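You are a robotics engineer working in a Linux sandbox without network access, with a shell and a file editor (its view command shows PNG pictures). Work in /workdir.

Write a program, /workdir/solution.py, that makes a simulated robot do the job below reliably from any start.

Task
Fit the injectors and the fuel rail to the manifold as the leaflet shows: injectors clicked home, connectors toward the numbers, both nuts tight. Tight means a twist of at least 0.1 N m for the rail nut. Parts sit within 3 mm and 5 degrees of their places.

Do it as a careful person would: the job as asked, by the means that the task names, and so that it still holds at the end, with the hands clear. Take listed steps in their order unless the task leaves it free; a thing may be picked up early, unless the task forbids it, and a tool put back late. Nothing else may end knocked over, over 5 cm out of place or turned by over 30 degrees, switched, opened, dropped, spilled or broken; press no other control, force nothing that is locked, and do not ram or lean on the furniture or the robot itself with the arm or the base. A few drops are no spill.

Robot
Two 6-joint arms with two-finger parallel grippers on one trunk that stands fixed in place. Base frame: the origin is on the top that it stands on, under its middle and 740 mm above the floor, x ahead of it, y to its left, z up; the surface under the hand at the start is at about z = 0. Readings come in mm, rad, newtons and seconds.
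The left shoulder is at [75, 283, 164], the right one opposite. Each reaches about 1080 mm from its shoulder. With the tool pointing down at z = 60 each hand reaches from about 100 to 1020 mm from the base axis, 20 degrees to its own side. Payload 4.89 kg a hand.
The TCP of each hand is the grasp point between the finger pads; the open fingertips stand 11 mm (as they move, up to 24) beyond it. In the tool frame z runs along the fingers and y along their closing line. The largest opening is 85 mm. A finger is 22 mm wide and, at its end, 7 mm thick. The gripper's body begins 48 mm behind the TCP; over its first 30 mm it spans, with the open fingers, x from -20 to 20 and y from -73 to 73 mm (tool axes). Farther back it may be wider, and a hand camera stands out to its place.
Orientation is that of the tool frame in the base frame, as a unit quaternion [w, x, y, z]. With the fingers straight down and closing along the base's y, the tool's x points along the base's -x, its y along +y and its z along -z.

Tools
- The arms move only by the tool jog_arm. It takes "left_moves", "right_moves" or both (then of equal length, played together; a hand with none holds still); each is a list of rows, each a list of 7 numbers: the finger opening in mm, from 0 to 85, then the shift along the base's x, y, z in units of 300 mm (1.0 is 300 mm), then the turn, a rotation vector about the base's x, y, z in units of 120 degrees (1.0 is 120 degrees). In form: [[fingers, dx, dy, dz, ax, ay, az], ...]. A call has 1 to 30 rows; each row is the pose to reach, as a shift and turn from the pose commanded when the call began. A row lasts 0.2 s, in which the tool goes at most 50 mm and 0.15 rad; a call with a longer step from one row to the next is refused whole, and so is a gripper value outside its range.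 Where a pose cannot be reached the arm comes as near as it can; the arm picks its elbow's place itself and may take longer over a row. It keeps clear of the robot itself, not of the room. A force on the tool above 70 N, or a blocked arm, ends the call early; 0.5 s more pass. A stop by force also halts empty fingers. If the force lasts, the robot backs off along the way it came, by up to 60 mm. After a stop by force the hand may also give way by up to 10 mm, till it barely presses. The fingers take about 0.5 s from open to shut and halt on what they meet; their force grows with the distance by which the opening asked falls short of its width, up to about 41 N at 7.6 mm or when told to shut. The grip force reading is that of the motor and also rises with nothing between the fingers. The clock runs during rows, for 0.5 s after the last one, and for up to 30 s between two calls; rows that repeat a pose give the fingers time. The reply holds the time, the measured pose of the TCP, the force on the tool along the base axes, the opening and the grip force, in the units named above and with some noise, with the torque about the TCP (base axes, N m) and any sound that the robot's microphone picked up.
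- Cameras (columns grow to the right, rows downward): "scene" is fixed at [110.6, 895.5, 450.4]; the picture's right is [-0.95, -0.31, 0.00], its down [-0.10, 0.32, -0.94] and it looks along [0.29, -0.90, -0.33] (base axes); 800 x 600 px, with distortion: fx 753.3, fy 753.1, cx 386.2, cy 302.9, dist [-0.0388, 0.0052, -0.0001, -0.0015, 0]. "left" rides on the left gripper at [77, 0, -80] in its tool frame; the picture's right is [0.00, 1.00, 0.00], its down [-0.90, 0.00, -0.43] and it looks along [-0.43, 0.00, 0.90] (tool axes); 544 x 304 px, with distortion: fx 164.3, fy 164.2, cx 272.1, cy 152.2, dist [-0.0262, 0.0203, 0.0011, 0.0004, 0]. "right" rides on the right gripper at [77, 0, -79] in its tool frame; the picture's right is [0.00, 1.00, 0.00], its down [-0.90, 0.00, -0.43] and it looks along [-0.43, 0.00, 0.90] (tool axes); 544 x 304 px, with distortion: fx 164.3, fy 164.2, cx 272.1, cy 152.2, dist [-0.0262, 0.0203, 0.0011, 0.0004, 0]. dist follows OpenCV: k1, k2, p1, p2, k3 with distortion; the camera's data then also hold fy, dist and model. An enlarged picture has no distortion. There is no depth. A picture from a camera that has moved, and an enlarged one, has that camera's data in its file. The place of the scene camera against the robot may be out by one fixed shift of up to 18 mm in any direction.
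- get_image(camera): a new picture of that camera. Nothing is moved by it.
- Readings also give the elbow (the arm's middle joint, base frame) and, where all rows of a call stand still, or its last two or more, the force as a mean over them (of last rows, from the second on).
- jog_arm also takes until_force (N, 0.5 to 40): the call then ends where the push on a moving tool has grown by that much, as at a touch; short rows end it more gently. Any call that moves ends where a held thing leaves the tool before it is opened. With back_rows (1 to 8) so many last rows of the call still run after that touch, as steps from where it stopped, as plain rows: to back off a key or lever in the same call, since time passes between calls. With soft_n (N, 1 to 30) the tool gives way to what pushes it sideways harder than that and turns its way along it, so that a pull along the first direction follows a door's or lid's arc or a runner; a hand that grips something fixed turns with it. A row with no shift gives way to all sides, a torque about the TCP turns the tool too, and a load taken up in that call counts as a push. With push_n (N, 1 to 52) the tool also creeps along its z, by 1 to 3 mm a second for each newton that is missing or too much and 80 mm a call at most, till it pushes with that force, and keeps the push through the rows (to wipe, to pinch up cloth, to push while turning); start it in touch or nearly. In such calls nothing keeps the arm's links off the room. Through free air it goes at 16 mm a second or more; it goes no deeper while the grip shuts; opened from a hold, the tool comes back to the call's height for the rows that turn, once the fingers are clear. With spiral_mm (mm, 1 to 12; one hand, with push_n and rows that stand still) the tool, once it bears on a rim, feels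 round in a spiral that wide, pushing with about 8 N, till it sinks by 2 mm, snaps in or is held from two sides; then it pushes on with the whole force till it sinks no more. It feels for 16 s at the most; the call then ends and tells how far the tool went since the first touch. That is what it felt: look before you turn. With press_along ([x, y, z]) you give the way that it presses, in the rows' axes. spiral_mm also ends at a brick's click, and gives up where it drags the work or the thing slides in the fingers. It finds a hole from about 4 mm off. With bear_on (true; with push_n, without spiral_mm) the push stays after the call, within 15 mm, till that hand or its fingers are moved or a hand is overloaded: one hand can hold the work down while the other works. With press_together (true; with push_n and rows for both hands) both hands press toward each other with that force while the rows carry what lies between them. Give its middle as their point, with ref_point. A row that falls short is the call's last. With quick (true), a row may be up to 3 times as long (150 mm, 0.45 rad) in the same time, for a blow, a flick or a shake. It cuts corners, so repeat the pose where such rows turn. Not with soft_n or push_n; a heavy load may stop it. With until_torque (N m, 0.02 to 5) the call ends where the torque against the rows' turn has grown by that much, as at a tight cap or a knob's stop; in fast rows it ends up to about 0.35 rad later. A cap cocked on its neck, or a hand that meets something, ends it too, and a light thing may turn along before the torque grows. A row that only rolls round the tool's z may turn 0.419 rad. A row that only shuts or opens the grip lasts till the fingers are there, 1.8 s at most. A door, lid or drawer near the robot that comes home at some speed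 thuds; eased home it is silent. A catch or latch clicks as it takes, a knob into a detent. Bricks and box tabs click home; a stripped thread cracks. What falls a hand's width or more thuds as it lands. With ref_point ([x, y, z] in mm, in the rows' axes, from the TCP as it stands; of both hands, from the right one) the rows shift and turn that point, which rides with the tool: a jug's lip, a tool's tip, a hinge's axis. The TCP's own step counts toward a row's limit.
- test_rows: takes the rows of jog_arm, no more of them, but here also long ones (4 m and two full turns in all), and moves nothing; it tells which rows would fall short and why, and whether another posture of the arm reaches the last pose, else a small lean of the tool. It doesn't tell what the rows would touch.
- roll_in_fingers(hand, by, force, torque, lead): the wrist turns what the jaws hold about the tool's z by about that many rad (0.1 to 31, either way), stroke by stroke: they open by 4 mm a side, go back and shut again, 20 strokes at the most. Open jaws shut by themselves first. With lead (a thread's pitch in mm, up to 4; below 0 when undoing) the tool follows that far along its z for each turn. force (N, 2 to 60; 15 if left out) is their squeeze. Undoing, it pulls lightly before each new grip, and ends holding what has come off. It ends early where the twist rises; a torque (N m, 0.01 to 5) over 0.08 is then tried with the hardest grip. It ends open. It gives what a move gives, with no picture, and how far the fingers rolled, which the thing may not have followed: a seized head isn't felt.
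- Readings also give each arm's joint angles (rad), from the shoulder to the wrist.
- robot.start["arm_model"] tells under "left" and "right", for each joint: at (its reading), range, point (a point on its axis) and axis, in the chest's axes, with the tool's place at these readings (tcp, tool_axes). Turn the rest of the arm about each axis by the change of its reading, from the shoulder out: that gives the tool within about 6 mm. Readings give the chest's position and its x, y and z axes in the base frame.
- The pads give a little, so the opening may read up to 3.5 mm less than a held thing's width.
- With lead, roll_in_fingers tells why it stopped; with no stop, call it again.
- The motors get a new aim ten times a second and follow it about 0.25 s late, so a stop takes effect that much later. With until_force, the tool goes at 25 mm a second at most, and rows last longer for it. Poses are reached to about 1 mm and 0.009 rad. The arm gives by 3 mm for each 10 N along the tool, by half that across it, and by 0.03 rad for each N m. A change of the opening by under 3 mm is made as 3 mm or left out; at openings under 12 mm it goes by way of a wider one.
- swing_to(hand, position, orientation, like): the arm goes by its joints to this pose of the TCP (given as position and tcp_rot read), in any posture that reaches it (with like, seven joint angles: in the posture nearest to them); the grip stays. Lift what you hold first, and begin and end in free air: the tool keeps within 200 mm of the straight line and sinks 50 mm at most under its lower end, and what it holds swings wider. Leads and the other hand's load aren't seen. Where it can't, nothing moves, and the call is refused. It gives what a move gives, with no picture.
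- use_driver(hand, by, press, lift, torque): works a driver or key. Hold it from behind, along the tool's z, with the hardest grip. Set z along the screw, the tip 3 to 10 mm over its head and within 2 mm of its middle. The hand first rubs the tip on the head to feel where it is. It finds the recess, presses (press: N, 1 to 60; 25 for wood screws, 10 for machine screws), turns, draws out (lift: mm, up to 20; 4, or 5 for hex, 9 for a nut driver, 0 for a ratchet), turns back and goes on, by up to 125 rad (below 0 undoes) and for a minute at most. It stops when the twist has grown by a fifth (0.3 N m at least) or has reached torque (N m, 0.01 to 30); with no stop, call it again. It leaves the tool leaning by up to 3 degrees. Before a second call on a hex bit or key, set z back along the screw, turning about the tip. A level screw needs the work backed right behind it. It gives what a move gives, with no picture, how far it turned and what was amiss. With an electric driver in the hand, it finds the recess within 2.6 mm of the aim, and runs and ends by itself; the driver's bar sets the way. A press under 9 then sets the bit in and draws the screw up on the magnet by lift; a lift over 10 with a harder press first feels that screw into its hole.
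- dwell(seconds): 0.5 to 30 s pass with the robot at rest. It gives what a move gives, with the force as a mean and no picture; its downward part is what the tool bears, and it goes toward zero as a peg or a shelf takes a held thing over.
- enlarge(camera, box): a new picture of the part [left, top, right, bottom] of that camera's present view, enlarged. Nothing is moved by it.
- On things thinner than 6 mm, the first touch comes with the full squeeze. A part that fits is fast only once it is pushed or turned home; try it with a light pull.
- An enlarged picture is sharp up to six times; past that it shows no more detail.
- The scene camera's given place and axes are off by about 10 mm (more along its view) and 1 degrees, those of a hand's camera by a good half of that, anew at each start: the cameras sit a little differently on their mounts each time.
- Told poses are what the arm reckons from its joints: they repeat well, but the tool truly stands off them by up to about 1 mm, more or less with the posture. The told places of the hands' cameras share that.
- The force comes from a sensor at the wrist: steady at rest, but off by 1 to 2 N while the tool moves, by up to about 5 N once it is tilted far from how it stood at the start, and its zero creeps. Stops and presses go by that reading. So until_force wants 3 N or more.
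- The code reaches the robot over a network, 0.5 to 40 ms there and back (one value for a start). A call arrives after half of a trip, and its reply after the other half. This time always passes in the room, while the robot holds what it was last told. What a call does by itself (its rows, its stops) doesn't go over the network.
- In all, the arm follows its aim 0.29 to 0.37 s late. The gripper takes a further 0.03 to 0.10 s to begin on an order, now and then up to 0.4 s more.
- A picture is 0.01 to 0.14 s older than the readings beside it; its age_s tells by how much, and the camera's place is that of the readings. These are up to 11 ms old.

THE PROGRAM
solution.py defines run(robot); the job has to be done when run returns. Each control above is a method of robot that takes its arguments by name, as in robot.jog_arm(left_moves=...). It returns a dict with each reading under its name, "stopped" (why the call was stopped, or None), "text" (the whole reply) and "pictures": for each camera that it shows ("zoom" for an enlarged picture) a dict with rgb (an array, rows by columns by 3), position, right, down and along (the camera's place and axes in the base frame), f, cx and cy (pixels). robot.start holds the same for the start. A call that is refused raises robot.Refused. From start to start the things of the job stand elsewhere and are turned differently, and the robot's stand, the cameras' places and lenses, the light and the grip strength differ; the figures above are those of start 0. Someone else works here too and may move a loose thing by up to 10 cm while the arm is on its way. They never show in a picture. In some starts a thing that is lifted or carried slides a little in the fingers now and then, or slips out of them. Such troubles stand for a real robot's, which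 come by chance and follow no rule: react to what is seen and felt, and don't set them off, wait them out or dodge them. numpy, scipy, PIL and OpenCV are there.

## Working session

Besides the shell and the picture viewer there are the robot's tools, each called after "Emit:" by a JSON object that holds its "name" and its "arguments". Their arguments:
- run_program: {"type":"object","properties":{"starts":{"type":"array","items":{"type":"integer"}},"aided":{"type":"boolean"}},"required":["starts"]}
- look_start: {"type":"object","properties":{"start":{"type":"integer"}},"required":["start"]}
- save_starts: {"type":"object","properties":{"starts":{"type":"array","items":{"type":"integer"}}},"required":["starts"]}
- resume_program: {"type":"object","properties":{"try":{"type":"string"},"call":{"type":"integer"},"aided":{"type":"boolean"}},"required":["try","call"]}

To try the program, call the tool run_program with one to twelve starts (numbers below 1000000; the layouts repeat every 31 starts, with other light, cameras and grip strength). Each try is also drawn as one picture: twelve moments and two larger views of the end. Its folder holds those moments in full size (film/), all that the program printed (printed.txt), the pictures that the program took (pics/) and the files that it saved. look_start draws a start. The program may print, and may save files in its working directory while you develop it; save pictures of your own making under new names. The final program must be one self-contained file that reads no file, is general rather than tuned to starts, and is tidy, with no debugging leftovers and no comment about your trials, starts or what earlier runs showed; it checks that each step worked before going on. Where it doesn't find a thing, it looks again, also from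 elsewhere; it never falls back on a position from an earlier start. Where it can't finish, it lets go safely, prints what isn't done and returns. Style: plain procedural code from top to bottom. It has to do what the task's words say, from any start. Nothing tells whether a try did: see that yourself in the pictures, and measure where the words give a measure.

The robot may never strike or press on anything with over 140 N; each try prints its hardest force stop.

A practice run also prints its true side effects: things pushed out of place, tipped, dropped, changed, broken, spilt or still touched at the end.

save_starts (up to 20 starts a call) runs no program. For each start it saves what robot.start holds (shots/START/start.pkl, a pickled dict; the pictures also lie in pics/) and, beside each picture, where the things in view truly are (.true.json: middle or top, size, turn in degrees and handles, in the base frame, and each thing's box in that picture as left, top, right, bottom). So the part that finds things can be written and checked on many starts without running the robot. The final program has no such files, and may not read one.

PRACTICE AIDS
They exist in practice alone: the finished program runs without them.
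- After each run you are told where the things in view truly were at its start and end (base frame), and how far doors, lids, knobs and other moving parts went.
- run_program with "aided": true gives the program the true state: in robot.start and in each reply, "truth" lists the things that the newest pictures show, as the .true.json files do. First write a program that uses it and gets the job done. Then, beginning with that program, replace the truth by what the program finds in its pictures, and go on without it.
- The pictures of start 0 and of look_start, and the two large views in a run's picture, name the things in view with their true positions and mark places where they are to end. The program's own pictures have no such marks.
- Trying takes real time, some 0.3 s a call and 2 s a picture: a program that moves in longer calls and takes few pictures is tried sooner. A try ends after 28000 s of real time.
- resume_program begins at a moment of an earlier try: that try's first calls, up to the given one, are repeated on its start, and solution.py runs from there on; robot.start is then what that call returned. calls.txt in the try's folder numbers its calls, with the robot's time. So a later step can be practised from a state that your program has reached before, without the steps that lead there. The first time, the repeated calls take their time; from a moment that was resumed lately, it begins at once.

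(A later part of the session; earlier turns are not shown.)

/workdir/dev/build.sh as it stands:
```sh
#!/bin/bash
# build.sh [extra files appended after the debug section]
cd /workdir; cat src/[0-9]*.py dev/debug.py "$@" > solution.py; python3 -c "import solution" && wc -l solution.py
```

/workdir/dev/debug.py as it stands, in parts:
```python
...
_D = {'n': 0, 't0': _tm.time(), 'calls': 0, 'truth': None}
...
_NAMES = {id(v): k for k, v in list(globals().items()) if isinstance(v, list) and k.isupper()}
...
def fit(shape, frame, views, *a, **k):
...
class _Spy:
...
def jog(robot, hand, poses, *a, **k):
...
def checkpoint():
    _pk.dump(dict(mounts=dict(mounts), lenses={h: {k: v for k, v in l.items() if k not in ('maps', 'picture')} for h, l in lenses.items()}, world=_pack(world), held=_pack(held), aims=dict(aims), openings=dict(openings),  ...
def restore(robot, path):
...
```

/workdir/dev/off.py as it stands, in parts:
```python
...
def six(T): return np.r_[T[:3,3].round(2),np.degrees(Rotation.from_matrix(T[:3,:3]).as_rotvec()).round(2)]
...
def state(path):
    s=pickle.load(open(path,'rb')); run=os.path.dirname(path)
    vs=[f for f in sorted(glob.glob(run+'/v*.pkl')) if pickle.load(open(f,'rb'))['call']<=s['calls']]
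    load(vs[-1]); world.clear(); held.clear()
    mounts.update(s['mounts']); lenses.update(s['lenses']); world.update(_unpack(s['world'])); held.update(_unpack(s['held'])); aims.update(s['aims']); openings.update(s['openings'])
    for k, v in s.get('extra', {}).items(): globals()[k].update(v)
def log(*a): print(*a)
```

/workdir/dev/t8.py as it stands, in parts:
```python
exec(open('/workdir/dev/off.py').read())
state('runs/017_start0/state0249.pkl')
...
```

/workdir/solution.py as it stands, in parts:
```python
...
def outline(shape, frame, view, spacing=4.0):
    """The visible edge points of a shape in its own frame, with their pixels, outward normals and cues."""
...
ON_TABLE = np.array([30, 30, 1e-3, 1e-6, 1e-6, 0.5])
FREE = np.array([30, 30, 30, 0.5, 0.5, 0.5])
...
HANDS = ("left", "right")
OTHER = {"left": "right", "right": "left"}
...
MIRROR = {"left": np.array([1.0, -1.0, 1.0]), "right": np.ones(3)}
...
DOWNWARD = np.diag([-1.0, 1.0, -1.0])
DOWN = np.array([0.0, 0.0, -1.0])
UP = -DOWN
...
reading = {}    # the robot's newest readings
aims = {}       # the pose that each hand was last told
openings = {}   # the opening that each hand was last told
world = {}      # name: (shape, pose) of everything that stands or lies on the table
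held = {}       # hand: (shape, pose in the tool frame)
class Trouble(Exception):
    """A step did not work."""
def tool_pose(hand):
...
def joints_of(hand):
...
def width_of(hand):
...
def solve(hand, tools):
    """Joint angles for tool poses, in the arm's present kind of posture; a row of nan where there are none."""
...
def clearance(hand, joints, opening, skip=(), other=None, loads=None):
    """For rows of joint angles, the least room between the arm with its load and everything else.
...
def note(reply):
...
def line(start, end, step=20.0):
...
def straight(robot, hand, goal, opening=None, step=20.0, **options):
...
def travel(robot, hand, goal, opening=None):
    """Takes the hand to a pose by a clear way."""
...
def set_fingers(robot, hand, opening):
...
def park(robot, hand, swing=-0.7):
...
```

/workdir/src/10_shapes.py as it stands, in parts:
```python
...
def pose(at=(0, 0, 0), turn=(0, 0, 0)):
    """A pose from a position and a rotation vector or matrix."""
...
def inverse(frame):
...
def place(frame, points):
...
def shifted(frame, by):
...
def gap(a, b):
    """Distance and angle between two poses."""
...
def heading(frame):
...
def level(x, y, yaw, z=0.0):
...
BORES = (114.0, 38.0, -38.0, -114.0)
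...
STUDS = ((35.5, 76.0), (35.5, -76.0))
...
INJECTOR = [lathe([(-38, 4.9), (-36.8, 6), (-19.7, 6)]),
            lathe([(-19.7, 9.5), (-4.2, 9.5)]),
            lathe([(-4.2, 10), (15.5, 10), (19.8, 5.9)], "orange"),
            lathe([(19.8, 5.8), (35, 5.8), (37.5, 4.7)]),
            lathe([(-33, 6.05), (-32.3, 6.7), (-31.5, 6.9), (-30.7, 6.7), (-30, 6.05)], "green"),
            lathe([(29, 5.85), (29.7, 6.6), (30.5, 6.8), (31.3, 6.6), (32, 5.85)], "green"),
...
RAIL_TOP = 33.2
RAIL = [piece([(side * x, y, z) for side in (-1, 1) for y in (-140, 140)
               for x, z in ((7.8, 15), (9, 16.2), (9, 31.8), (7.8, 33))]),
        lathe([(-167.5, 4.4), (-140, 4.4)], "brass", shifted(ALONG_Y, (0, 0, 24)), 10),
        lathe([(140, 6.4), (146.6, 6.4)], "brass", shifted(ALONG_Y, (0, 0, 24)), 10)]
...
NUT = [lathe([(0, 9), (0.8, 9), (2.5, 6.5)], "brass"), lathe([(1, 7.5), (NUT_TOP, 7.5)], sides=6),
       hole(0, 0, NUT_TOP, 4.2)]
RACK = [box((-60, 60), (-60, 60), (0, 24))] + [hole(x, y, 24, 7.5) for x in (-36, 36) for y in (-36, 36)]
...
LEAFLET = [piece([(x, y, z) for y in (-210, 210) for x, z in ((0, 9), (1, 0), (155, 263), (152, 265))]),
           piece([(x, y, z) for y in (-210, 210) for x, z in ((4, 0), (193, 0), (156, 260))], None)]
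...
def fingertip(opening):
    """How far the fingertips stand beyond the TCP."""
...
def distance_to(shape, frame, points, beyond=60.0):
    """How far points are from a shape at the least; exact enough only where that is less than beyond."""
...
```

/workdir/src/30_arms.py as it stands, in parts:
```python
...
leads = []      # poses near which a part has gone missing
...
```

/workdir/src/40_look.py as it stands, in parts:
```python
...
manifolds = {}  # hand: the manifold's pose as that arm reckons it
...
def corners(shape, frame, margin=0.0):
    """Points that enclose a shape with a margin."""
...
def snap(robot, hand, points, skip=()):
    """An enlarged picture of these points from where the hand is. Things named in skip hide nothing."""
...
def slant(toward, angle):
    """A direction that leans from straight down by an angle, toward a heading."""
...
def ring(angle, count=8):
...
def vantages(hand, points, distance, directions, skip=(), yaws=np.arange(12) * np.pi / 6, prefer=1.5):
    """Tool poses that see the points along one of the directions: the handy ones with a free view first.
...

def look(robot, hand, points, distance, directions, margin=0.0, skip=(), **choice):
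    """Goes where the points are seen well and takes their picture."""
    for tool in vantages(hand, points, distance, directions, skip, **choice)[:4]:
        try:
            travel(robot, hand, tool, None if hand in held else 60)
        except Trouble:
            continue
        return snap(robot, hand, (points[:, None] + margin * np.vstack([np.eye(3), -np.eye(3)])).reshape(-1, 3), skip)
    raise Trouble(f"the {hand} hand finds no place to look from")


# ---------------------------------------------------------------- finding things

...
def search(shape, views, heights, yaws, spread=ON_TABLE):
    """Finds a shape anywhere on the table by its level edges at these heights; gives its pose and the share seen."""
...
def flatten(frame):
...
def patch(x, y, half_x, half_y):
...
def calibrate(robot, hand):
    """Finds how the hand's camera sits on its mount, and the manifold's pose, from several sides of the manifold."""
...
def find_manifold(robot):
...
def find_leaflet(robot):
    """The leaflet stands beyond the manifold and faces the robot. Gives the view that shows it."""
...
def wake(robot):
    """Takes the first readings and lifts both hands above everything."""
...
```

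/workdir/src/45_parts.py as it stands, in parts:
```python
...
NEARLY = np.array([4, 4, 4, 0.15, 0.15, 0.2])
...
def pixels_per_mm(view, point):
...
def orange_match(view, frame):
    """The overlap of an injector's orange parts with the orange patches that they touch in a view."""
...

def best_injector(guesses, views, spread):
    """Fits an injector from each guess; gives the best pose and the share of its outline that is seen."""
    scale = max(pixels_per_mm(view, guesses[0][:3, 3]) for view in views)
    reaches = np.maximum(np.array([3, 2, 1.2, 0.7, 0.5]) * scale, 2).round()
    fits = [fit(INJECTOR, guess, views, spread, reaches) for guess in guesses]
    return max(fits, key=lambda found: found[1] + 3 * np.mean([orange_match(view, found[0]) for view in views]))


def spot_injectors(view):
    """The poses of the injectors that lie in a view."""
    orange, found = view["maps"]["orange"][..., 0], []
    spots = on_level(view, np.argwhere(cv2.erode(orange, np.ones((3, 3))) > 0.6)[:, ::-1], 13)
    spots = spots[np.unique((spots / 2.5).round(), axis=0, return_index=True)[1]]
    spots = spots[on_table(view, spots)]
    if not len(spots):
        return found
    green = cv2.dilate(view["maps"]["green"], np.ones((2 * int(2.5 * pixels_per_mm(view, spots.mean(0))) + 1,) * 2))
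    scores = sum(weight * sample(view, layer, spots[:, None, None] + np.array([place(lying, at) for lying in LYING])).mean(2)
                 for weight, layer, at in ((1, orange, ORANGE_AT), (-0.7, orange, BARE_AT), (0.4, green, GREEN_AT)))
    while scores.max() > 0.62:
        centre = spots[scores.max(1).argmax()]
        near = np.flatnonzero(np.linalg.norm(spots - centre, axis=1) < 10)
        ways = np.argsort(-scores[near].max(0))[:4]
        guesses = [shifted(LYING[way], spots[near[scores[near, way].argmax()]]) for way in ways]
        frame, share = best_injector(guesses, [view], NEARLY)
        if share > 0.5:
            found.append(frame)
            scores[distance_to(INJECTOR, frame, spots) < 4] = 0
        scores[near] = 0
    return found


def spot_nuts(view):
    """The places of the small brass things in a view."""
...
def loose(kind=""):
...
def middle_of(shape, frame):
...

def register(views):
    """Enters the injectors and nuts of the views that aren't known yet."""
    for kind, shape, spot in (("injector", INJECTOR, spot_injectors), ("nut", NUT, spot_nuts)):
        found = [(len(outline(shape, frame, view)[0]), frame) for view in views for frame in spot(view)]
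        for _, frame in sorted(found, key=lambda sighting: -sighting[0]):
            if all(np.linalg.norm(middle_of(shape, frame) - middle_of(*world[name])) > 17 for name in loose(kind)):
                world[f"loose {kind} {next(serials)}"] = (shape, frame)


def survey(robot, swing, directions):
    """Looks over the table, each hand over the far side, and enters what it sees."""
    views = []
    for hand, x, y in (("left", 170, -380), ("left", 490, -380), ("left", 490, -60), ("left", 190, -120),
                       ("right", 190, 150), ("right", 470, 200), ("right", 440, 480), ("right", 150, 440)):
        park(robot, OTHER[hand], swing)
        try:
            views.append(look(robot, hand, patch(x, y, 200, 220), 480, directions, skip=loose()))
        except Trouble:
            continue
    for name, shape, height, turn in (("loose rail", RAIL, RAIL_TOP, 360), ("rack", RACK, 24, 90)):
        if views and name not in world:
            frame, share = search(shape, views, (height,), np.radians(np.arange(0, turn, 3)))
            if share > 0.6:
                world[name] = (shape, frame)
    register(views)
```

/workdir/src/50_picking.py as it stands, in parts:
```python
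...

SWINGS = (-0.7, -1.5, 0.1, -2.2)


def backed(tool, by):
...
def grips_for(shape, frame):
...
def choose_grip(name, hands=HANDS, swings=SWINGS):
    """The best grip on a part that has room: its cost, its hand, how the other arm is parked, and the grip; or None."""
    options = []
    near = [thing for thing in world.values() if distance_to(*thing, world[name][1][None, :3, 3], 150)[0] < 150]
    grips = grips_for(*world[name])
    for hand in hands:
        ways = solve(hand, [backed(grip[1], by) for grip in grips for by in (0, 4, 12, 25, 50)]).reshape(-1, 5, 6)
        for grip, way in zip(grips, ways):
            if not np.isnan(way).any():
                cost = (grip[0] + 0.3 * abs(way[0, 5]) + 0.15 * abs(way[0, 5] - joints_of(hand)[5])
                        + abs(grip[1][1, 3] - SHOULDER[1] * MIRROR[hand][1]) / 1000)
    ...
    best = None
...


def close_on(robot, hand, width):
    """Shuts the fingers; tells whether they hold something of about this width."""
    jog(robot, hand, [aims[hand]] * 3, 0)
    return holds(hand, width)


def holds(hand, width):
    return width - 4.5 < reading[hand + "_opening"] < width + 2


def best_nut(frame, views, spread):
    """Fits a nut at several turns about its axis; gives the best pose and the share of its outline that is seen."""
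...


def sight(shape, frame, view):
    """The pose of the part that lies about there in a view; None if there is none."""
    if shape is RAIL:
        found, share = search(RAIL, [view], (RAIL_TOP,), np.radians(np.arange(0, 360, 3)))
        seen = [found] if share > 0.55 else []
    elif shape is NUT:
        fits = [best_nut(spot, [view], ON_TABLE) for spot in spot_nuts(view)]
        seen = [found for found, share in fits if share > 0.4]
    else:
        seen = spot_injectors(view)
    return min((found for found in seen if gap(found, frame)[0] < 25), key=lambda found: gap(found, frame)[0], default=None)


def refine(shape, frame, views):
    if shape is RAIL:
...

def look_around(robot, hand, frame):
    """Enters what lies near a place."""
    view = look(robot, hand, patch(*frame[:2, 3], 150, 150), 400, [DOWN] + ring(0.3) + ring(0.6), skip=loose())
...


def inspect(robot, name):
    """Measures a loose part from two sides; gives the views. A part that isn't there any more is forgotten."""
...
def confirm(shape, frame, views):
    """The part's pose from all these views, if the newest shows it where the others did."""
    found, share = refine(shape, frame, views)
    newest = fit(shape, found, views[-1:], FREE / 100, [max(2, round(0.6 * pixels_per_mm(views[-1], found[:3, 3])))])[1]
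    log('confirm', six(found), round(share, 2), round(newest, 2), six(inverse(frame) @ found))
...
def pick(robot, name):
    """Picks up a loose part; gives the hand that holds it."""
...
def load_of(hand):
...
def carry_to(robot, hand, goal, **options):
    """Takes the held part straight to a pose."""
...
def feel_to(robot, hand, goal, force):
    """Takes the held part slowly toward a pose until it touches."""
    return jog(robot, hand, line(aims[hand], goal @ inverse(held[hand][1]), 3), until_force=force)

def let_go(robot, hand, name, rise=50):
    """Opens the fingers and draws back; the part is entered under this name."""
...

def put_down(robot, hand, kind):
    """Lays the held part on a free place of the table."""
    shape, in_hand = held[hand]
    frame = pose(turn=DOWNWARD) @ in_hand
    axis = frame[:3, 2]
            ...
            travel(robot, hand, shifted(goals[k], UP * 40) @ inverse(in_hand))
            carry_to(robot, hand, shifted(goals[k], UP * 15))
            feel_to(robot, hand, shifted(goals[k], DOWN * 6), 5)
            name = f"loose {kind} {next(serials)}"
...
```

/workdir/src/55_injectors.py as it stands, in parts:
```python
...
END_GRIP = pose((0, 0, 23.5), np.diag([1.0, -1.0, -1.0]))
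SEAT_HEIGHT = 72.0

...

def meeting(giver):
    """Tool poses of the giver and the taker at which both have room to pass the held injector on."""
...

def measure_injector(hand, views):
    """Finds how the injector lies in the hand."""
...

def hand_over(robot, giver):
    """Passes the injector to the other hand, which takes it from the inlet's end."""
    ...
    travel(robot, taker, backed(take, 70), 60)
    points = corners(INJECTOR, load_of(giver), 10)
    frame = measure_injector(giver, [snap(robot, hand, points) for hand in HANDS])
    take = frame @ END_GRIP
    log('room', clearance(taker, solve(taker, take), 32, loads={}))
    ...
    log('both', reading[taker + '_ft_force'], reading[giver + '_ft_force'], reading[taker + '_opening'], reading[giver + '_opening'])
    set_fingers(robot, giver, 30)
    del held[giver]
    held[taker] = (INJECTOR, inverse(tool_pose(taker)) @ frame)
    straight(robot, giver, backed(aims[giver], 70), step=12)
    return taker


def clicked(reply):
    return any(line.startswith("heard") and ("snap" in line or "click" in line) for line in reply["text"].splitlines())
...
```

```bash
cd /workdir && python3 - <<'EOF'
def sub(path, old, new, count=1):
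    s=open(path).read(); assert s.count(old)>=1, (path, old); open(path,'w').write(s.replace(old,new,count))
def cut(path, start, end, new=''):
    s=open(path).read(); a=s.index(start); b=s.index(end,a) if end else len(s); open(path,'w').write(s[:a]+new+s[b:])

P='src/45_parts.py'
cut(P,'def best_injector','def spot_injectors','''def best_fit(shape, guesses, views, spread):
    """Fits a part from each guess; gives the best pose and the share of its outline that is seen."""
    scale = max(pixels_per_mm(view, guesses[0][:3, 3]) for view in views)
    reaches = np.array([6, 4, 2, 1, 0.7] if shape is RAIL else [3, 2, 1.2, 0.7, 0.5])
    fits = [fit(shape, guess, views, spread, np.maximum(reaches * scale, 2).round()) for guess in guesses]
    if shape is INJECTOR:
        return max(fits, key=lambda found: found[1] + 3 * np.mean([orange_match(view, found[0]) for view in views]))
    return max(fits, key=lambda found: found[1])


def spun(frame, turns=(0, -0.26, 0.26, 0.52)):
    return [frame @ level(0, 0, turn) for turn in turns]


''')
sub(P,'best_injector(guesses, [view], NEARLY)','best_fit(INJECTOR, guesses, [view], NEARLY)')
cut(P,'def register',None,'''def register(views):
    """Enters the things of the views that aren't known yet."""
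    for name, shape, height, turn in (("loose rail", RAIL, RAIL_TOP, 360), ("rack", RACK, 24, 90)):
        if not any(known is shape for known, _ in world.values()):
            frame, share = search(shape, views, (height,), np.radians(np.arange(0, turn, 3)))
            if share > 0.6:
                world[name] = (shape, frame)
    for kind, shape, spot in (("injector", INJECTOR, spot_injectors), ("nut", NUT, spot_nuts)):
        found = [(len(outline(shape, frame, view)[0]), frame) for view in views for frame in spot(view)]
        for _, frame in sorted(found, key=lambda sighting: -sighting[0]):
            if all(np.linalg.norm(middle_of(shape, frame) - middle_of(*world[name])) > 17 for name in loose(kind)):
                world[f"loose {kind} {next(serials)}"] = (shape, frame)


def scan(robot, places, size, distance, directions, swing):
    """Looks at places of the table, each with the hand given, and enters what lies there."""
    views = []
    for hand, x, y in places:
        try:
            park(robot, OTHER[hand], swing)
            views.append(look(robot, hand, patch(x, y, size, 1.1 * size), distance, directions, skip=loose()))
        except Trouble:
            continue
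    if views:
        register(views)


def survey(robot, first=DOWN, swing=-1.5):
    """Looks over the whole table, each hand over the far side."""
    places = (("left", 170, -380), ("left", 490, -380), ("left", 490, -60), ("left", 190, -120),
              ("right", 190, 150), ("right", 470, 200), ("right", 440, 480), ("right", 150, 440))
    scan(robot, places, 200, 480, [first] + ring(0.25) + ring(0.5), swing)


def look_around(robot, frame):
    x, y = frame[:2, 3]
    hand = "left" if y > (330 - x).clip(0) * np.sign(y) * 3 else "right"
    scan(robot, [(hand, x, y)], 170, 420, [DOWN] + ring(0.3) + ring(0.6), -1.5)


''')

P='src/50_picking.py'
cut(P,'def best_nut','def sight')
cut(P,'def sight','def inspect','''def sight(shape, frame, view):
    """The pose of the part that lies about there in a view; None if there is none."""
    if shape is RAIL:
        found, share = search(RAIL, [view], (RAIL_TOP,), np.radians(np.arange(0, 360, 3)))
        seen = [found] if share > 0.55 else []
    elif shape is NUT:
        fits = [best_fit(NUT, spun(spot), [view], ON_TABLE) for spot in spot_nuts(view)]
        seen = [found for found, share in fits if share > 0.4]
    else:
        seen = spot_injectors(view)
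    return min((found for found in seen if gap(found, frame)[0] < 25), key=lambda found: gap(found, frame)[0], default=None)


''')
sub(P,'''        look_around(robot, hand, frame)
''','''        leads.append(frame)
''')
sub(P,'''    found, share = refine(shape, frame, views)
''','''    found, share = best_fit(shape, [frame], views, FREE / 3 if shape is INJECTOR else ON_TABLE)
''')
sub(P,'''        for grip, way in zip(grips, ways):
            if not np.isnan(way).any():
                cost = (grip[0] + 0.3''','''        extras = np.zeros(len(grips))
        if shape is RAIL:
            extras = 20 * np.isnan(solve(hand, [rail_seat(hand) @ inverse(frame) @ grip[1] for grip in grips])).any(1)
        for grip, way, extra in zip(grips, ways, extras):
            if not np.isnan(way).any():
                cost = (grip[0] + extra + 0.3''')
sub(P,'''    options = []
    near = [thing for thing in world.values() if distance_to(*thing, world[name][1][None, :3, 3], 150)[0] < 150]
    grips = grips_for(*world[name])
''','''    options, (shape, frame) = [], world[name]
    near = [thing for thing in world.values() if distance_to(*thing, frame[None, :3, 3], 150)[0] < 150]
    grips = grips_for(shape, frame)
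''')
sub(P,'''    jog(robot, hand, [aims[hand]] * 3, 0)
    return holds(hand, width)


def holds(hand, width):
''','''    set_fingers(robot, hand, 0, 3)
''')
sub(P,'''    return jog(robot, hand, line(aims[hand], goal @ inverse(held[hand][1]), 3), until_force=force)''',
'''    return jog(robot, hand, line(aims[hand], goal @ inverse(held[hand][1]), 3)[:30], until_force=force)''')
sub(P,'''def put_down(robot, hand, kind):
    """Lays the held part on a free place of the table."""
    shape, in_hand = held[hand]
''','''def put_down(robot, hand):
    """Lays the held part on a free place of the table; gives its new name."""
    shape, in_hand = held[hand]
    kind = "injector" if shape is INJECTOR else "nut" if shape is NUT else "rail"
''')
sub(P,'''            carry_to(robot, hand, shifted(goals[k], UP * 15))
''','')
s=open(P).read(); open(P,'w').write(s+'''

def fetch(robot, kind, tries):
    """Gives a hand that holds a part of this kind. The more tries have failed, the wider it looks."""
    if held:
        return next(iter(held))
    while leads:
        look_around(robot, leads.pop())
    if tries % 4 == 3 or not loose(kind):
        for name in loose(kind):
            del world[name]
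        survey(robot, slant(2.4 * tries, 0.4) if tries > 1 else DOWN, SWINGS[tries % 2])
    if not loose(kind):
        raise Trouble(f"no {kind} is found")
    name = min(loose(kind), key=lambda name: (sum(gap(world[name][1], tried)[0] < 30 for tried in attempts),
                                              gap(world[name][1], world["manifold"][1])[0]))
    attempts.append(world[name][1])
    return pick(robot, name)


''')
sub(P,'''SWINGS = (-0.7, -1.5, 0.1, -2.2)
''','''SWINGS = (-0.7, -1.5, 0.1, -2.2)
attempts = []   # the poses of the parts that a hand has gone for
''')

open('src/52_fitting.py','w').write('''# ---------------------------------------------------------------- fitting a held part

INJECTOR_HEIGHT, RAIL_HEIGHT = 72.0, 96.0
TAB_TOP, THREAD_TOP = 130.0, 137.7


def injector_seat(hand, number):
    return manifolds[hand] @ level(0, BORES[number], np.pi, INJECTOR_HEIGHT)


def rail_seat(hand):
    return manifolds[hand] @ level(0, 0, 0, RAIL_HEIGHT)


def nut_seat(hand, number, height=TAB_TOP):
    return manifolds[hand] @ level(*STUDS[number], 0, height)


def both_views(robot, shape, frame, margin, skip=()):
    return [snap(robot, hand, corners(shape, frame, margin), skip) for hand in HANDS]


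def measure(robot, hand):
    """Finds with both cameras how the held part lies in the hand; it may have slid, or swung about the pads."""
    shape, pads = held[hand][0], tool_pose(hand) @ pose((0, 0, 15))
    views = both_views(robot, shape, load_of(hand), 10)
    guesses = spun(load_of(hand), (0, -0.4, 0.4) if shape is INJECTOR else (0,))
    frame, share = best_fit(shape, guesses, views, FREE / 4)
    log('measured', six(inverse(load_of(hand)) @ frame), round(share, 2), truly(shape, frame))
    if share < 0.62 or gap(frame, load_of(hand))[0] > 2.5:
        guesses = [pads @ pose((0, 0, sink), (0, swing, 0)) @ inverse(pads) @ load_of(hand)
                   for swing in (-0.3, -0.15, -0.06, 0, 0.06, 0.15, 0.3) for sink in (0, 5)]
        frame, share = best_fit(shape, [frame] + guesses, views, FREE / 4)
        log('measured anew', six(inverse(load_of(hand)) @ frame), round(share, 2), truly(shape, frame))
    if share < 0.45:
        raise Trouble("the part isn't seen in the hand")
    held[hand] = (shape, inverse(tool_pose(hand)) @ frame)
    return frame


def offer(robot, hand, seat, height):
    """Holds the part over its seat, where the other hand's camera watches it."""
    shape = held[hand][0]
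    park(robot, OTHER[hand])
    travel(robot, hand, shifted(seat, UP * height) @ inverse(held[hand][1]))
    directions = [slant(-MIRROR[hand][1] * toward, angle) for angle in (1.0, 0.8) for toward in (1.0, 0.7, 1.3, 0.4, 1.7)]
    move_to_see(robot, OTHER[hand], corners(shape, load_of(hand), 4), 300 if shape is RAIL else 220, directions)
    measure(robot, hand)


def clicked(reply):
    return any(line.startswith("heard") and ("snap" in line or "click" in line) for line in reply["text"].splitlines())


def push(robot, hand, force, **options):
    """Pushes down where the hand is; tells whether something clicked."""
    return clicked(jog(robot, hand, [aims[hand]] * 6, push_n=force, press_along=DOWN.tolist(), **options))


def lower(robot, hand, seat, height, slack):
    """Lowers the held part from a height to within a slack of its seat; tells whether something clicked."""
    carry_to(robot, hand, shifted(seat, UP * height))
    home = clicked(feel_to(robot, hand, shifted(seat, DOWN * 6), 6))
    log('touch', six(inverse(seat) @ load_of(hand)))
    for options in ({"soft_n": 2}, {"spiral_mm": 4}):
        if not home and load_of(hand)[2, 3] > seat[2, 3] + slack:
            home = push(robot, hand, 10, **options)
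            log('eased', options, six(inverse(seat) @ load_of(hand)))
    if not home and load_of(hand)[2, 3] > seat[2, 3] + slack:
        raise Trouble("the part doesn't go in")
    return home


''')

P='src/55_injectors.py'
cut(P,'SEAT_HEIGHT = 72.0','def meeting','\n\n')
cut(P,'def measure_injector','def hand_over')
sub(P,'''    points = corners(INJECTOR, load_of(giver), 10)
    frame = measure_injector(giver, [snap(robot, hand, points) for hand in HANDS])
''','''    frame = measure(robot, giver)
''')
sub(P,'''    set_fingers(robot, giver, 30)
    del held[giver]
    held[taker] = (INJECTOR, inverse(tool_pose(taker)) @ frame)
''','''    del held[giver]
    held[taker] = (INJECTOR, inverse(tool_pose(taker)) @ frame)
    set_fingers(robot, giver, 30)
''')
cut(P,'def clicked',None,'''def by_its_end(hand):
    return held[hand][1][2, 2] < -0.85


def press_on_top(robot, hand, frame):
    """Presses an injector that stands in its bore with shut fingers; tells whether it clicked."""
    top = frame @ END_GRIP @ pose((0, 0, END_GRIP[2, 3] - 37.5 - fingertip(0)))
    straight(robot, hand, backed(top, 12), 0)
    set_fingers(robot, hand, 0)
    jog(robot, hand, line(aims[hand], backed(top, -6), 3), until_force=6)
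    home = any(push(robot, hand, force) for force in (35, 44, 52))
    straight(robot, hand, backed(top, 25))
    return home


def fit_injector(robot, tries, number):
    hand = fetch(robot, "injector", tries)
    if not by_its_end(hand):
        if place(inverse(held[hand][1]), (0, 0, 18))[2] > 0:
            hand = pick(robot, put_down(robot, hand))
        hand = hand_over(robot, hand)
    seat, name = injector_seat(hand, number), f"injector {number + 1}"
    offer(robot, hand, seat, 45)
    home = lower(robot, hand, seat, 26, 4)
    if not home and abs(heading(inverse(seat) @ measure(robot, hand))) > 0.04:
        raise Trouble("the injector has turned in the hand")
    for force in (18, 28, 38):
        if not home and load_of(hand)[2, 3] > seat[2, 3] - 3:
            home = push(robot, hand, force, soft_n=3)
    log('pressed', home, six(inverse(seat) @ load_of(hand)))
    let_go(robot, hand, name)
    world[name] = (INJECTOR, seat)
    home = home or press_on_top(robot, hand, seat)
    frame, share = best_fit(INJECTOR, [seat], both_views(robot, INJECTOR, seat, 4, [name]), FREE / 4)
    log('seated', home, six(inverse(seat) @ frame), round(share, 2), truly(INJECTOR, frame))


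''')

open('src/60_rail.py','w').write('''# ---------------------------------------------------------------- the rail


def fit_rail(robot, tries):
    hand = fetch(robot, "rail", tries)
    seat = rail_seat(hand)
    offer(robot, hand, seat, 42)
    lower(robot, hand, seat, 27, 2.5)
    push(robot, hand, 15, soft_n=3)
    log('pressed', six(inverse(seat) @ load_of(hand)))
    let_go(robot, hand, "rail")
    frame, share = best_fit(RAIL, [seat], both_views(robot, RAIL, seat, 4, ["rail"]), FREE / 6)
    log('seated', six(inverse(seat) @ frame), round(share, 2), truly(RAIL, frame))
    world["rail"] = (RAIL, seat)


''')

open('src/65_nuts.py','w').write('''# ---------------------------------------------------------------- the nuts

PITCH, TWIST = 1.25, 0.25
ON_STUD = np.array([1, 1, 5, 1e-3, 1e-3, 0.5])


def start_nut(robot, tries, number):
    """Sets a nut on a stud, down to its thread."""
    hand, name = fetch(robot, "nut", tries), f"nut {number + 1}"
    seats = np.array(spun(nut_seat(hand, number, THREAD_TOP), np.arange(24) * np.pi / 12))
    tools = seats @ inverse(held[hand][1])
    # The other hand should look through the gap between the fingers.
    costs = abs(solve(hand, tools)[:, 5]) + 4 * abs(tools[:, :3, 1] @ slant(-MIRROR[hand][1], np.pi / 2))
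    seat = seats[np.nan_to_num(costs, nan=99).argmin()]
    offer(robot, hand, seat, 28)
    lower(robot, hand, seat, 14, 3)
    let_go(robot, hand, name, 40)
    frame, share = best_fit(NUT, spun(seat), both_views(robot, NUT, seat, 8, [name]), ON_STUD)
    log('seated', six(inverse(seat) @ frame), round(share, 2), truly(NUT, frame))
    if share < 0.45:
        leads.append(world.pop(name)[1])
        raise Trouble("the nut isn't on its stud")
    world[name] = (NUT, frame)


def wrench_pose(hand, frame):
    """The tool upright on a nut, its fingers over two flats and its wrist free to roll."""
    tools = np.array(spun(frame, np.arange(6) * np.pi / 3)) @ pose((0, 0, 5.5 + fingertip(13)), DOWNWARD)
    return tools[np.nan_to_num(abs(solve(hand, tools)[:, 5]), nan=99).argmin()]


def roll(robot, hand, by):
    """Turns the nut between the fingers; tells whether it has stopped at the full twist."""
    reply = note(robot.roll_in_fingers(hand=hand, by=by, force=20, torque=TWIST, lead=PITCH * np.sign(by)))
    aims[hand], openings[hand] = tool_pose(hand), width_of(hand)
    return "torque asked for" in (reply["stopped"] or "")


def tighten(robot, tries, number):
    name = f"nut {number + 1}"
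    hand = HANDS[(number + tries // 2) % 2]
    park(robot, OTHER[hand])
    tight = False
    for _ in range(7):
        travel(robot, hand, backed(wrench_pose(hand, world[name][1]), 35), 26)
        view = snap(robot, hand, corners(*world[name], 8), [name])
        guesses = [nut_seat(hand, number, height) for height in (TAB_TOP, 133, 136, 139)]
        frame, share = best_fit(NUT, [turned for guess in guesses for turned in spun(guess)], [view], ON_STUD / (4, 4, 1, 1, 1, 1))
        log('nut', tight, six(inverse(guesses[0]) @ frame), round(share, 2), truly(NUT, frame))
        if share < 0.45:
            raise Trouble("the nut isn't seen on its stud")
        world[name] = (NUT, frame)
        if tight and frame[2, 3] < TAB_TOP + 1.5:
            return
        tool = wrench_pose(hand, frame)
        straight(robot, hand, backed(tool, 20))
        straight(robot, hand, tool, step=5, until_force=8)
        if tight:
            roll(robot, hand, -2 * np.pi)
        tight = roll(robot, hand, 19) and roll(robot, hand, 3)
        straight(robot, hand, backed(tool_pose(hand), 35))
    raise Trouble("the nut doesn't get tight")


''')

open('src/70_run.py','w').write('''# ---------------------------------------------------------------- the job


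def prepare(robot, tries):
    """Finds the manifold, the leaflet and the parts."""
    find_manifold(robot)
    view = find_leaflet(robot)
    for hand in reversed(HANDS):
        park(robot, OTHER[hand])
        calibrate(robot, hand)
    world["leaflet"] = (LEAFLET, flatten(fit(LEAFLET, world["leaflet"][1], [view], ON_TABLE)[0]))
    survey(robot)
    log('survey', *(f"\\n   {name} {six(frame)} {truly(shape, frame)}" for name, (shape, frame) in world.items()))


def make_room(robot, tries):
    """Moves away the parts that couldn't be gripped once others are fitted."""
    injectors = {f"injector {k + 1}": (INJECTOR, injector_seat("left", k)) for k in range(4)}
    for kind, fitted in (("injector", injectors), ("nut", dict(injectors, rail=(RAIL, rail_seat("left"))))):
        for name in loose(kind):
            if gap(world[name][1], world["manifold"][1])[0] < 300:
                world.update(fitted)
                reachable = choose_grip(name)
                for other in fitted:
                    del world[other]
                if not reachable:
                    put_down(robot, pick(robot, name))


def recover(robot, keep):
    """Brings both hands into free air. A part that is held is laid down, unless it is to be kept."""
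    for hand in sorted(HANDS, key=lambda hand: hand in held):
        if hand not in held and openings[hand] < 20:
            set_fingers(robot, hand, max(width_of(hand) + 12, 26))
        if clearance(hand, joints_of(hand), width_of(hand))[0] < 12:
            away = shifted(tool_pose(hand), UP * 45) if hand in held else backed(tool_pose(hand), 60)
            jog(robot, hand, line(aims[hand], away, 8), until_force=25)
    if not keep:
        for hand in list(held):
            put_down(robot, hand)


def finish(robot, tries):
    for hand in list(held):
        put_down(robot, hand)
    for hand in sorted(HANDS, key=lambda hand: -reading[hand + "_position"][2]):
        park(robot, hand)


def attempt(robot, what, step, *arguments):
    """Tries a step until it works; tells whether it did."""
    for tries in range(10):
        try:
            if tries:
                recover(robot, keep=tries % 3 != 0)
            step(robot, tries, *arguments)
            checkpoint()
            return True
        except (Trouble, Dropped, robot.Refused) as trouble:
            print(f"{what}: {trouble}")
            log('TROUBLE', what, trouble)
            checkpoint()
    return False


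def run(robot):
    robot = begin(robot)
    steps = [("finding the parts", prepare), ("making room", make_room)]
    steps += [(f"injector {number + 1}", fit_injector, number) for number in range(4)]
    steps += [("the rail", fit_rail)]
    steps += [(f"{what} nut {number + 1}", step, number)
              for what, step in (("starting", start_nut), ("tightening", tighten)) for number in range(2)]
    steps = remaining(steps)
    while steps and attempt(robot, *steps[0]):
        steps.pop(0)
    attempt(robot, "clearing the hands", finish)
    print("Not done: " + ", ".join(step[0] for step in steps) if steps else "Done.")
''')

P='src/40_look.py'
cut(P,'def look(','# ---------------------------------------------------------------- finding','''def move_to_see(robot, hand, points, distance, directions, skip=(), **choice):
    for tool in vantages(hand, points, distance, directions, skip, **choice)[:4]:
        try:
            return travel(robot, hand, tool, 60)
        except Trouble:
            continue
    raise Trouble(f"the {hand} hand finds no place to look from")


def look(robot, hand, points, distance, directions, margin=0.0, skip=(), **choice):
    """Goes where the points are seen well and takes their picture."""
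    move_to_see(robot, hand, points, distance, directions, skip, **choice)
    return snap(robot, hand, (points[:, None] + margin * np.vstack([np.eye(3), -np.eye(3)])).reshape(-1, 3), skip)


''')

P='dev/debug.py'
s=open(P).read()
s=s.replace("extra={k: globals()[k] for k in ('done','manifolds') if k in globals()})","extra={k: globals()[k] for k in ('manifolds',)}, leads=list(leads), step=_D.get('step'))")
s=s.replace("    for k, v in s.get('extra', {}).items(): globals()[k].update(v)\n","    for k, v in s.get('extra', {}).items(): globals()[k].update(v)\n    leads.extend(s.get('leads', [])); [next(serials) for _ in range(100 + s['calls'])]\n")
s+='''
_CENTRE = {'INJECTOR': ('injector', (7, 0, 0)), 'RAIL': ('fuel rail', (19, -10.5, 17)), 'NUT': ('nut', (0, 0, 7))}
def truly(shape, frame):
    kind = _NAMES.get(id(shape))
    if kind not in _CENTRE or not _D['truth']: return ''
    word, c = _CENTRE[kind]; c = place(frame, c)
    ts = [t for t in _D['truth'] if word in t['name'] and 'leaflet' not in t['name']]
    if not ts: return 'T none'
    t = min(ts, key=lambda t: np.linalg.norm(c - t['centre']))
    return f"T-me {(np.array(t['centre']) - c).round(1)} yaw {t['yaw']} tilt {t['tilt']}/{np.degrees(np.arccos(frame[2, 2].clip(-1, 1))):.0f}"
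RESUME = None   # (checkpoint, name of first step)
def begin(robot):
    robot = _Spy(robot)
    if RESUME: restore(robot, RESUME[0])
    else: wake(robot)
    return robot
def remaining(steps):
    if not RESUME: return steps
    names = [s[0] for s in steps]
    return steps[names.index(RESUME[1]):names.index(RESUME[2]) + 1 if len(RESUME) > 2 else None]
'''
open(P,'w').write(s)
s=open('dev/off.py').read(); s+="def truly(*a): return ''\n"; open('dev/off.py','w').write(s)
EOF
grep -n "best_injector\|best_nut\|refine\|seat_of\|holds(" src/*.py; python3 -m pyflakes src/10_shapes.py 2>/dev/null | head -0
cat > dev/r.sh <<'EOF'
#!/bin/bash
# r.sh [checkpoint first-step [last-step]] : dev build, resuming if given
cd /workdir
if [ -n "$1" ]; then python3 -c "import sys; print('RESUME =', tuple(sys.argv[1:]))" "$@" > dev/_r.py; else : > dev/_r.py; fi
cat dev/_r.py $EXTRA > dev/_r2.py; dev/build.sh dev/_r2.py
EOF
chmod +x dev/r.sh; dev/r.sh; python3 -m pyflakes solution.py
```

```text
1661 solution.py
python3.13: No module named pyflakes
```

```bash
cd /workdir && python3 - <<'EOF'
def sub(path, old, new, count=1):
    s=open(path).read(); assert s.count(old)>=1, (path, old); open(path,'w').write(s.replace(old,new,count))
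sub('src/45_parts.py','''    hand = "left" if y > (330 - x).clip(0) * np.sign(y) * 3 else "right"
''','''    beside_an_arm = x < 330 and abs(y) > 200
    hand = "left" if (y > 0) != beside_an_arm else "right"
''')
EOF
dev/r.sh; cat > dev/names.py <<'EOF'
# undefined and unused names in a file
import ast, builtins, sys
src=open(sys.argv[1]).read(); t=ast.parse(src)
stored=set(); loaded=set()
for n in ast.walk(t):
    if isinstance(n,ast.Name): (loaded if isinstance(n.ctx,ast.Load) else stored).add(n.id)
    elif isinstance(n,(ast.FunctionDef,ast.ClassDef)): stored.add(n.name)
    elif isinstance(n,ast.arg): stored.add(n.arg)
    elif isinstance(n,ast.alias): stored.add((n.asname or n.name).split('.')[0])
    elif isinstance(n,ast.ExceptHandler) and n.name: stored.add(n.name)
print('undefined',loaded-stored-set(dir(builtins))); print('unused',stored-loaded-{'_','run'})
EOF
python3 dev/names.py solution.py
```

```text
1662 solution.py
undefined set()
unused {'__getattr__', 'tr', '__init__', 'COLUMN'}
```

Emit:
{"name": "run_program", "arguments": {"starts": [1,2], "aided": true}}

```text
start 1: the program ran to its end; ended at 525 s after 294 calls; force stops 0; side effects: none; picture: runs/019_start1/film.png
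truly, at the start (base frame, mm): fuel rail middle [404.0, -295.0, 17.0], turned 62.0 degrees; orange injector middle [224.0, 73.0, 9.0], turned -49.0 degrees; orange injector middle [318.0, -42.0, 17.0], turned -104.0 degrees; orange injector middle [317.0, 419.0, 9.0], turned 67.0 degrees; orange injector middle [179.0, 214.0, 9.0], turned 53.0 degrees; rail nut middle [200.0, -79.0, 7.0], turned -75.0 degrees; rail nut middle [248.0, -98.0, 7.0], turned -66.0 degrees; fuel rail leaflet middle [637.0, 123.0, 133.0], turned -98.0 degrees
truly, at the end (base frame, mm): fuel rail middle [404.0, -295.0, 17.0], turned 62.0 degrees; orange injector middle [328.0, 68.0, 72.0], turned -90.0 degrees; orange injector middle [328.0, 144.0, 72.0], turned -90.0 degrees; orange injector middle [317.0, 419.0, 9.0], turned 67.0 degrees; orange injector middle [284.0, 171.0, 11.0], turned -119.0 degrees; rail nut middle [200.0, -79.0, 7.0], turned -75.0 degrees; rail nut middle [248.0, -98.0, 7.0], turned -66.0 degrees
injector 3: the part has slipped out of the right hand
injector 3: the left hand stopped short: None
injector 3: the left hand stopped short: None
injector 3: the left hand stopped short: None
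injector 3: the left hand stopped short: None
injector 3: the left hand stopped short: None
injector 3: the left hand stopped short: None
injector 3: the left hand stopped short: None
injector 3: the left hand stopped short: None
injector 3: the left hand stopped short: None
Not done: injector 3, injector 4, the rail, starting nut 1, starting nut 2, tightening nut 1, tightening nut 2

start 2: the program ran to its end; ended at 883 s after 433 calls; force stops 0; side effects: none; picture: runs/019_start2/film.png
truly, at the start (base frame, mm): fuel rail middle [299.0, -195.0, 17.0], turned 31.0 degrees; orange injector middle [426.0, 516.0, 9.0], turned -60.0 degrees; orange injector middle [416.0, 396.0, 9.0], turned -56.0 degrees; orange injector middle [176.0, 196.0, 9.0], turned -109.0 degrees; orange injector middle [437.0, 132.0, 9.0], turned -170.0 degrees; rail nut middle [387.0, -51.0, 7.0], turned 148.0 degrees; rail nut middle [205.0, 67.0, 7.0], turned 38.0 degrees; fuel rail leaflet middle [603.0, 148.0, 133.0], turned -87.0 degrees
truly, at the end (base frame, mm): fuel rail middle [202.0, -206.0, 17.0], turned 31.0 degrees; orange injector middle [278.0, 92.0, 72.0], turned -91.0 degrees; orange injector middle [278.0, 168.0, 72.0], turned -91.0 degrees; orange injector middle [165.0, 138.0, 14.0], turned -82.0 degrees; orange injector middle [278.0, 244.0, 72.0], turned -91.0 degrees; rail nut middle [387.0, -51.0, 7.0], turned 148.0 degrees; rail nut middle [205.0, 67.0, 7.0], turned 38.0 degrees
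injector 1: the right hand stopped short: None
injector 1: no clear way for the left arm
injector 1: no clear way for the left arm
injector 1: the right hand stopped short: None
injector 1: the right hand stopped short: None
injector 1: the right hand stopped short: None
injector 1: the loose injector 10 isn't where it was
injector 1: the loose injector 13 isn't where it was
injector 4: the part has moved
injector 4: the part has moved
injector 4: the part has moved
injector 4: the loose injector 17 isn't where it was
injector 4: the loose injector 20 isn't where it was
injector 4: the loose injector 21 isn't where it was
injector 4: the loose injector 22 isn't where it was
injector 4: the loose injector 23 isn't where it was
injector 4: the part has moved
injector 4: the loose injector 24 isn't where it was
Not done: injector 4, the rail, starting nut 1, starting nut 2, tightening nut 1, tightening nut 2
```

```bash
cd /workdir; grep -v "until_force\|push_n\|confirm" runs/019_start1/log.txt | cut -c1-260 | head -70
```

```text
[c52 t93 r79] survey 
   mast [0. 0. 0. 0. 0. 0.]  
   manifold [335.69  30.78   0.     0.     0.    -0.08]  
   leaflet [541.4  137.54   0.     0.     0.    -8.44]  
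   loose rail [ 416.22 -312.54    0.      0.      0.    152.43] T-me [-0.2 -0.6  0. ] yaw 62.0 tilt 0/0 
   rack [334.15 320.65   0.     0.     0.     0.05]  
   loose injector 0 [220.16  77.3   13.01  87.14 -31.63 -43.21] T-me [-0.8  0.8 -3.1] yaw -49.0 tilt 90/90 
   loose injector 1 [315.11 411.82  13.11 101.76   5.49  88.71] T-me [ 0.1  3.6 -9.8] yaw 67.0 tilt 90/88 
   loose injector 2 [320.95 -35.33  13.08  66.9  -79.5  -85.36] T-me [-1.  -0.   4.7] yaw -104.0 tilt 90/91 
   loose injector 3 [179.88 213.59  12.6   98.97  -2.66  73.76] T-me [-4.  -2.9 -8.9] yaw 53.0 tilt 90/90 
   loose nut 4 [200.35 -77.25   0.     0.     0.     0.  ] T-me [-0.3 -1.8  0. ] yaw -75.0 tilt 0/0 
   loose nut 5 [246.39 -95.57   0.     0.     0.     0.  ] T-me [ 1.6 -2.4  0. ] yaw -66.0 tilt 0/0
[c60 t117 r98] grip left -0.7 8.6 [ -1.33  16.69  32.12  72.92 -67.36  72.41] 26
[c67 t130 r110]    off left [-0.12 -0.59 -9.98 -0.11  0.04 -0.23] F [-0.1, 0.3, 0.6]
[c76 t148 r122] grip right -0.7 0.5 [ -1.42  16.58 -16.91  73.1  -67.11  72.72] 32
[c85 t163 r137] measured [ 0.46 -0.53  0.57  0.81 -0.31  0.6 ] 0.75 T-me [-0.5 -1.1  0.5] yaw -79.0 tilt 46/47
[c85 t163 r137] room [6.42]
[c88 t168 r143] both [-2.1, 0.5, -0.5] [-1.9, -1.7, -1.5] 19.5 18.9
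[c95 t182 r158] measured [-0.73 -0.55  0.13 -0.22  0.25  0.4 ] 0.68 T-me [-0.4 -0.9  0.4] yaw -89.0 tilt 0/0
[c97 t186 r162]    off left [-0.21  0.12 -7.62 -0.01  0.16 -0.08] F [0.5, 0.1, 1.8]
[c97 t186 r162] touch [-0.17 -0.17  1.61 -0.01 -0.16  0.08]
[c99 t186 r163] measured [ 0.26  0.79  0.03  0.95 -1.45 -1.36] 0.67 T-me [-0.8 -0.3  0.2] yaw -90.0 tilt 1/2
[c101 t190 r168]    off left [ 0.59 -0.3  -6.3   0.    0.    0.  ] F [-2.8, 0.3, 27.6]
[c101 t190 r168] pressed True [ 0.74  0.87  0.34  1.06 -1.49 -1.28]
[c102 t191 r169]    off left [  0.1    0.   -10.3    0.     0.11  -0.  ] F [0.3, 0.4, 0.2]
[c105 t192 r172] seated True [ 0.32 -0.27 -0.65 -0.14  0.02  0.03] 0.86 T-me [-0.5 -1.1  0.7] yaw -90.0 tilt 0/0
[c112 t204 r183] grip right -0.7 0.6 [ -1.85  16.54 -16.86  74.32 -66.49  73.7 ] 32
[c122 t220 r201] measured [ 0.04 -0.77  0.48  0.83 -0.71  1.65] 0.63 T-me [ 0.3 -0.1  1. ] yaw -43.0 tilt 63/64
[c122 t220 r201] room [6.4]
[c125 t226 r206] both [-1.9, 0.6, -0.8] [-2.9, -1.9, -3.0] 19.5 18.9
[c132 t240 r221] measured [-0.15 -0.65  0.07 -0.59  0.63  0.3 ] 0.63 T-me [-0.2 -1.1  0.2] yaw -90.0 tilt 1/1
[c134 t244 r225]    off left [ 0.03  0.13 -7.49  0.01  0.23  0.13] F [0.1, -0.2, 1.2]
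[c134 t244 r225] touch [ 0.04 -0.17  1.48  0.01 -0.23 -0.13]
[c136 t244 r227] measured [ 0.11  0.57  0.48  0.7  -1.13 -1.17] 0.7 T-me [-0.6 -0.5 -0.1] yaw -90.0 tilt 1/2
[c138 t248 r231]    off left [ 0.39  0.   -6.5  -0.11  0.   -0.  ] F [-2.3, 2.2, 26.3]
[c138 t248 r231] pressed True [ 0.61  0.41  0.76  0.71 -1.02 -1.3 ]
[c139 t250 r232]    off left [ -0.   -0.  -10.4   0.    0.    0. ] F [0.1, 0.4, 0.6]
[c142 t251 r234] seated True [-0.02 -0.14  0.05 -0.18  0.66  0.03] 0.83 T-me [-0.8 -0.9  0. ] yaw -90.0 tilt 0/1
[c148 t264 r244]    off left [-0.58  1.45 -0.35  0.25  0.26 -0.13] F [0.6, 0.4, 0.7]
[c152 t272 r251] grip right -1.5 1.0 [ -1.55  16.57 -16.9   73.48 -66.92  73.03] 32
[c158 t280 r259]    jog_arm right {} | stopped in row 7 (right hand): the held thing left the tool; the commanded  | [] [231.2, 122.4, 103.9] F [-0.5, 0.6, -0.8] M [-0.11, -0.05, 0.04] op 0.0 40.3
[c158 t282 r259] TROUBLE injector 3 the part has slipped out of the right hand
[c170 t308 r279] grip left -0.7 2.2 [ -8.57  16.42 -19.1   83.6  -48.34  91.28] 32
[c172 t310 r280]    jog_arm left {} |  | ["left hand out of reach, approached as far as the arm can: row 2 (row 2: the arm would meet the robot's body; short by 14.0 mm and 0.0 rad)"] [288.9, 202.3, 65.0] F [0.2, 0.6, 1.1] M [-0.06, 0.05, -0.01] op 32.0 0.0
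[c172 t310 r280]    off left [  0.09   0.34 -14.18   0.05   0.09   0.04] F [0.2, 0.6, 1.1]
[c173 t310 r281]    jog_arm left {} |  | ["left hand out of reach, approached as far as the arm can: row 1 (row 1: the arm would meet the robot's body; short by 14.0 mm and 0.0 rad)"] [289.0, 202.3, 65.0] F [0.4, 0.7, 1.0] M [-0.07, 0.05, -0.02] op 32.0 0.1
[c173 t311 r281]    off left [  0.     0.3  -14.16   0.05   0.09   0.04] F [0.4, 0.7, 1.0]
[c173 t311 r281] TROUBLE injector 3 the left hand stopped short: None
[c179 t319 r288] grip left -0.7 0.3 [ -1.6   16.57 -16.91  65.44  72.04 -65.07] 32
[c182 t323 r290]    off left [ -0.15   0.13 -11.64  -0.14  -0.09  -0.15] F [0.4, 0.3, 1.0]
[c183 t324 r291]    off left [ -0.19   0.04 -11.64  -0.14  -0.09  -0.15] F [0.4, 0.4, 0.7]
[c183 t324 r291] TROUBLE injector 3 the left hand stopped short: None
[c211 t389 r343] grip left -0.7 2.2 [ -8.77  16.32 -19.13  83.96 -47.84  91.82] 32
[c213 t390 r344]    jog_arm left {} |  | ["left hand out of reach, approached as far as the arm can: row 2 (row 2: the arm would meet the robot's body; short by 15.0 mm and 0.0 rad)"] [288.2, 202.5, 66.6] F [0.2, 1.0, 1.2] M [-0.09, 0.01, 0.01] op 32.0 0.1
[c213 t391 r344]    off left [  0.36   0.16 -15.53   0.12  -0.21   0.24] F [0.2, 1.0, 1.2]
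[c214 t391 r345]    jog_arm left {} |  | ["left hand out of reach, approached as far as the arm can: row 1 (row 1: the arm would meet the robot's body; short by 16.0 mm and 0.0 rad)"] [288.1, 202.5, 66.6] F [0.0, 1.2, 1.2] M [-0.13, -0.02, 0.02] op 32.0 0.0
[c214 t392 r345]    off left [  0.46   0.19 -15.54   0.12  -0.21   0.24] F [0.0, 1.2, 1.2]
[c214 t392 r345] TROUBLE injector 3 the left hand stopped short: None
[c220 t400 r352] grip left -0.7 0.3 [ -1.73  16.55 -16.89  65.14  72.3  -64.7 ] 32
[c223 t404 r354]    off left [ -0.26   0.21 -11.63  -0.11   0.02  -0.02] F [0.6, 0.5, 0.7]
[c224 t404 r355]    off left [ -0.21   0.08 -11.73  -0.11   0.02  -0.02] F [0.6, 0.4, 0.5]
[c224 t404 r355] TROUBLE injector 3 the left hand stopped short: None
[c231 t418 r366] grip left -0.7 2.2 [ -8.26  16.57 -19.22  82.6  -48.66  90.6 ] 32
[c233 t419 r367]    jog_arm left {} |  | ["left hand out of reach, approached as far as the arm can: row 2 (row 2: the arm would meet the robot's body; short by 15.0 mm and 0.0 rad)"] [288.5, 202.6, 66.1] F [0.3, 1.1, 1.1] M [-0.12, 0.02, 0.0] op 32.0 0.0
[c233 t420 r367]    off left [ -0.22   0.28 -15.12   0.17   0.11  -0.17] F [0.3, 1.1, 1.1]
[c234 t420 r368]    jog_arm left {} |  | ["left hand out of reach, approached as far as the arm can: row 1 (row 1: the arm would meet the robot's body; short by 15.0 mm and 0.0 rad)"] [288.4, 202.7, 66.2] F [0.4, 1.1, 1.0] M [-0.11, 0.04, -0.01] op 32.0 0.1
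[c234 t421 r368]    off left [ -0.17   0.37 -15.26   0.17   0.11  -0.17] F [0.4, 1.1, 1.0]
[c234 t421 r368] TROUBLE injector 3 the left hand stopped short: None
[c240 t429 r376] grip left -0.7 0.3 [ -1.71  16.55 -16.93  65.08  72.15 -64.81] 32
[c243 t433 r378]    off left [  0.06  -0.13 -13.46  -0.11   0.02   0.19] F [0.2, 0.6, 0.7]
```

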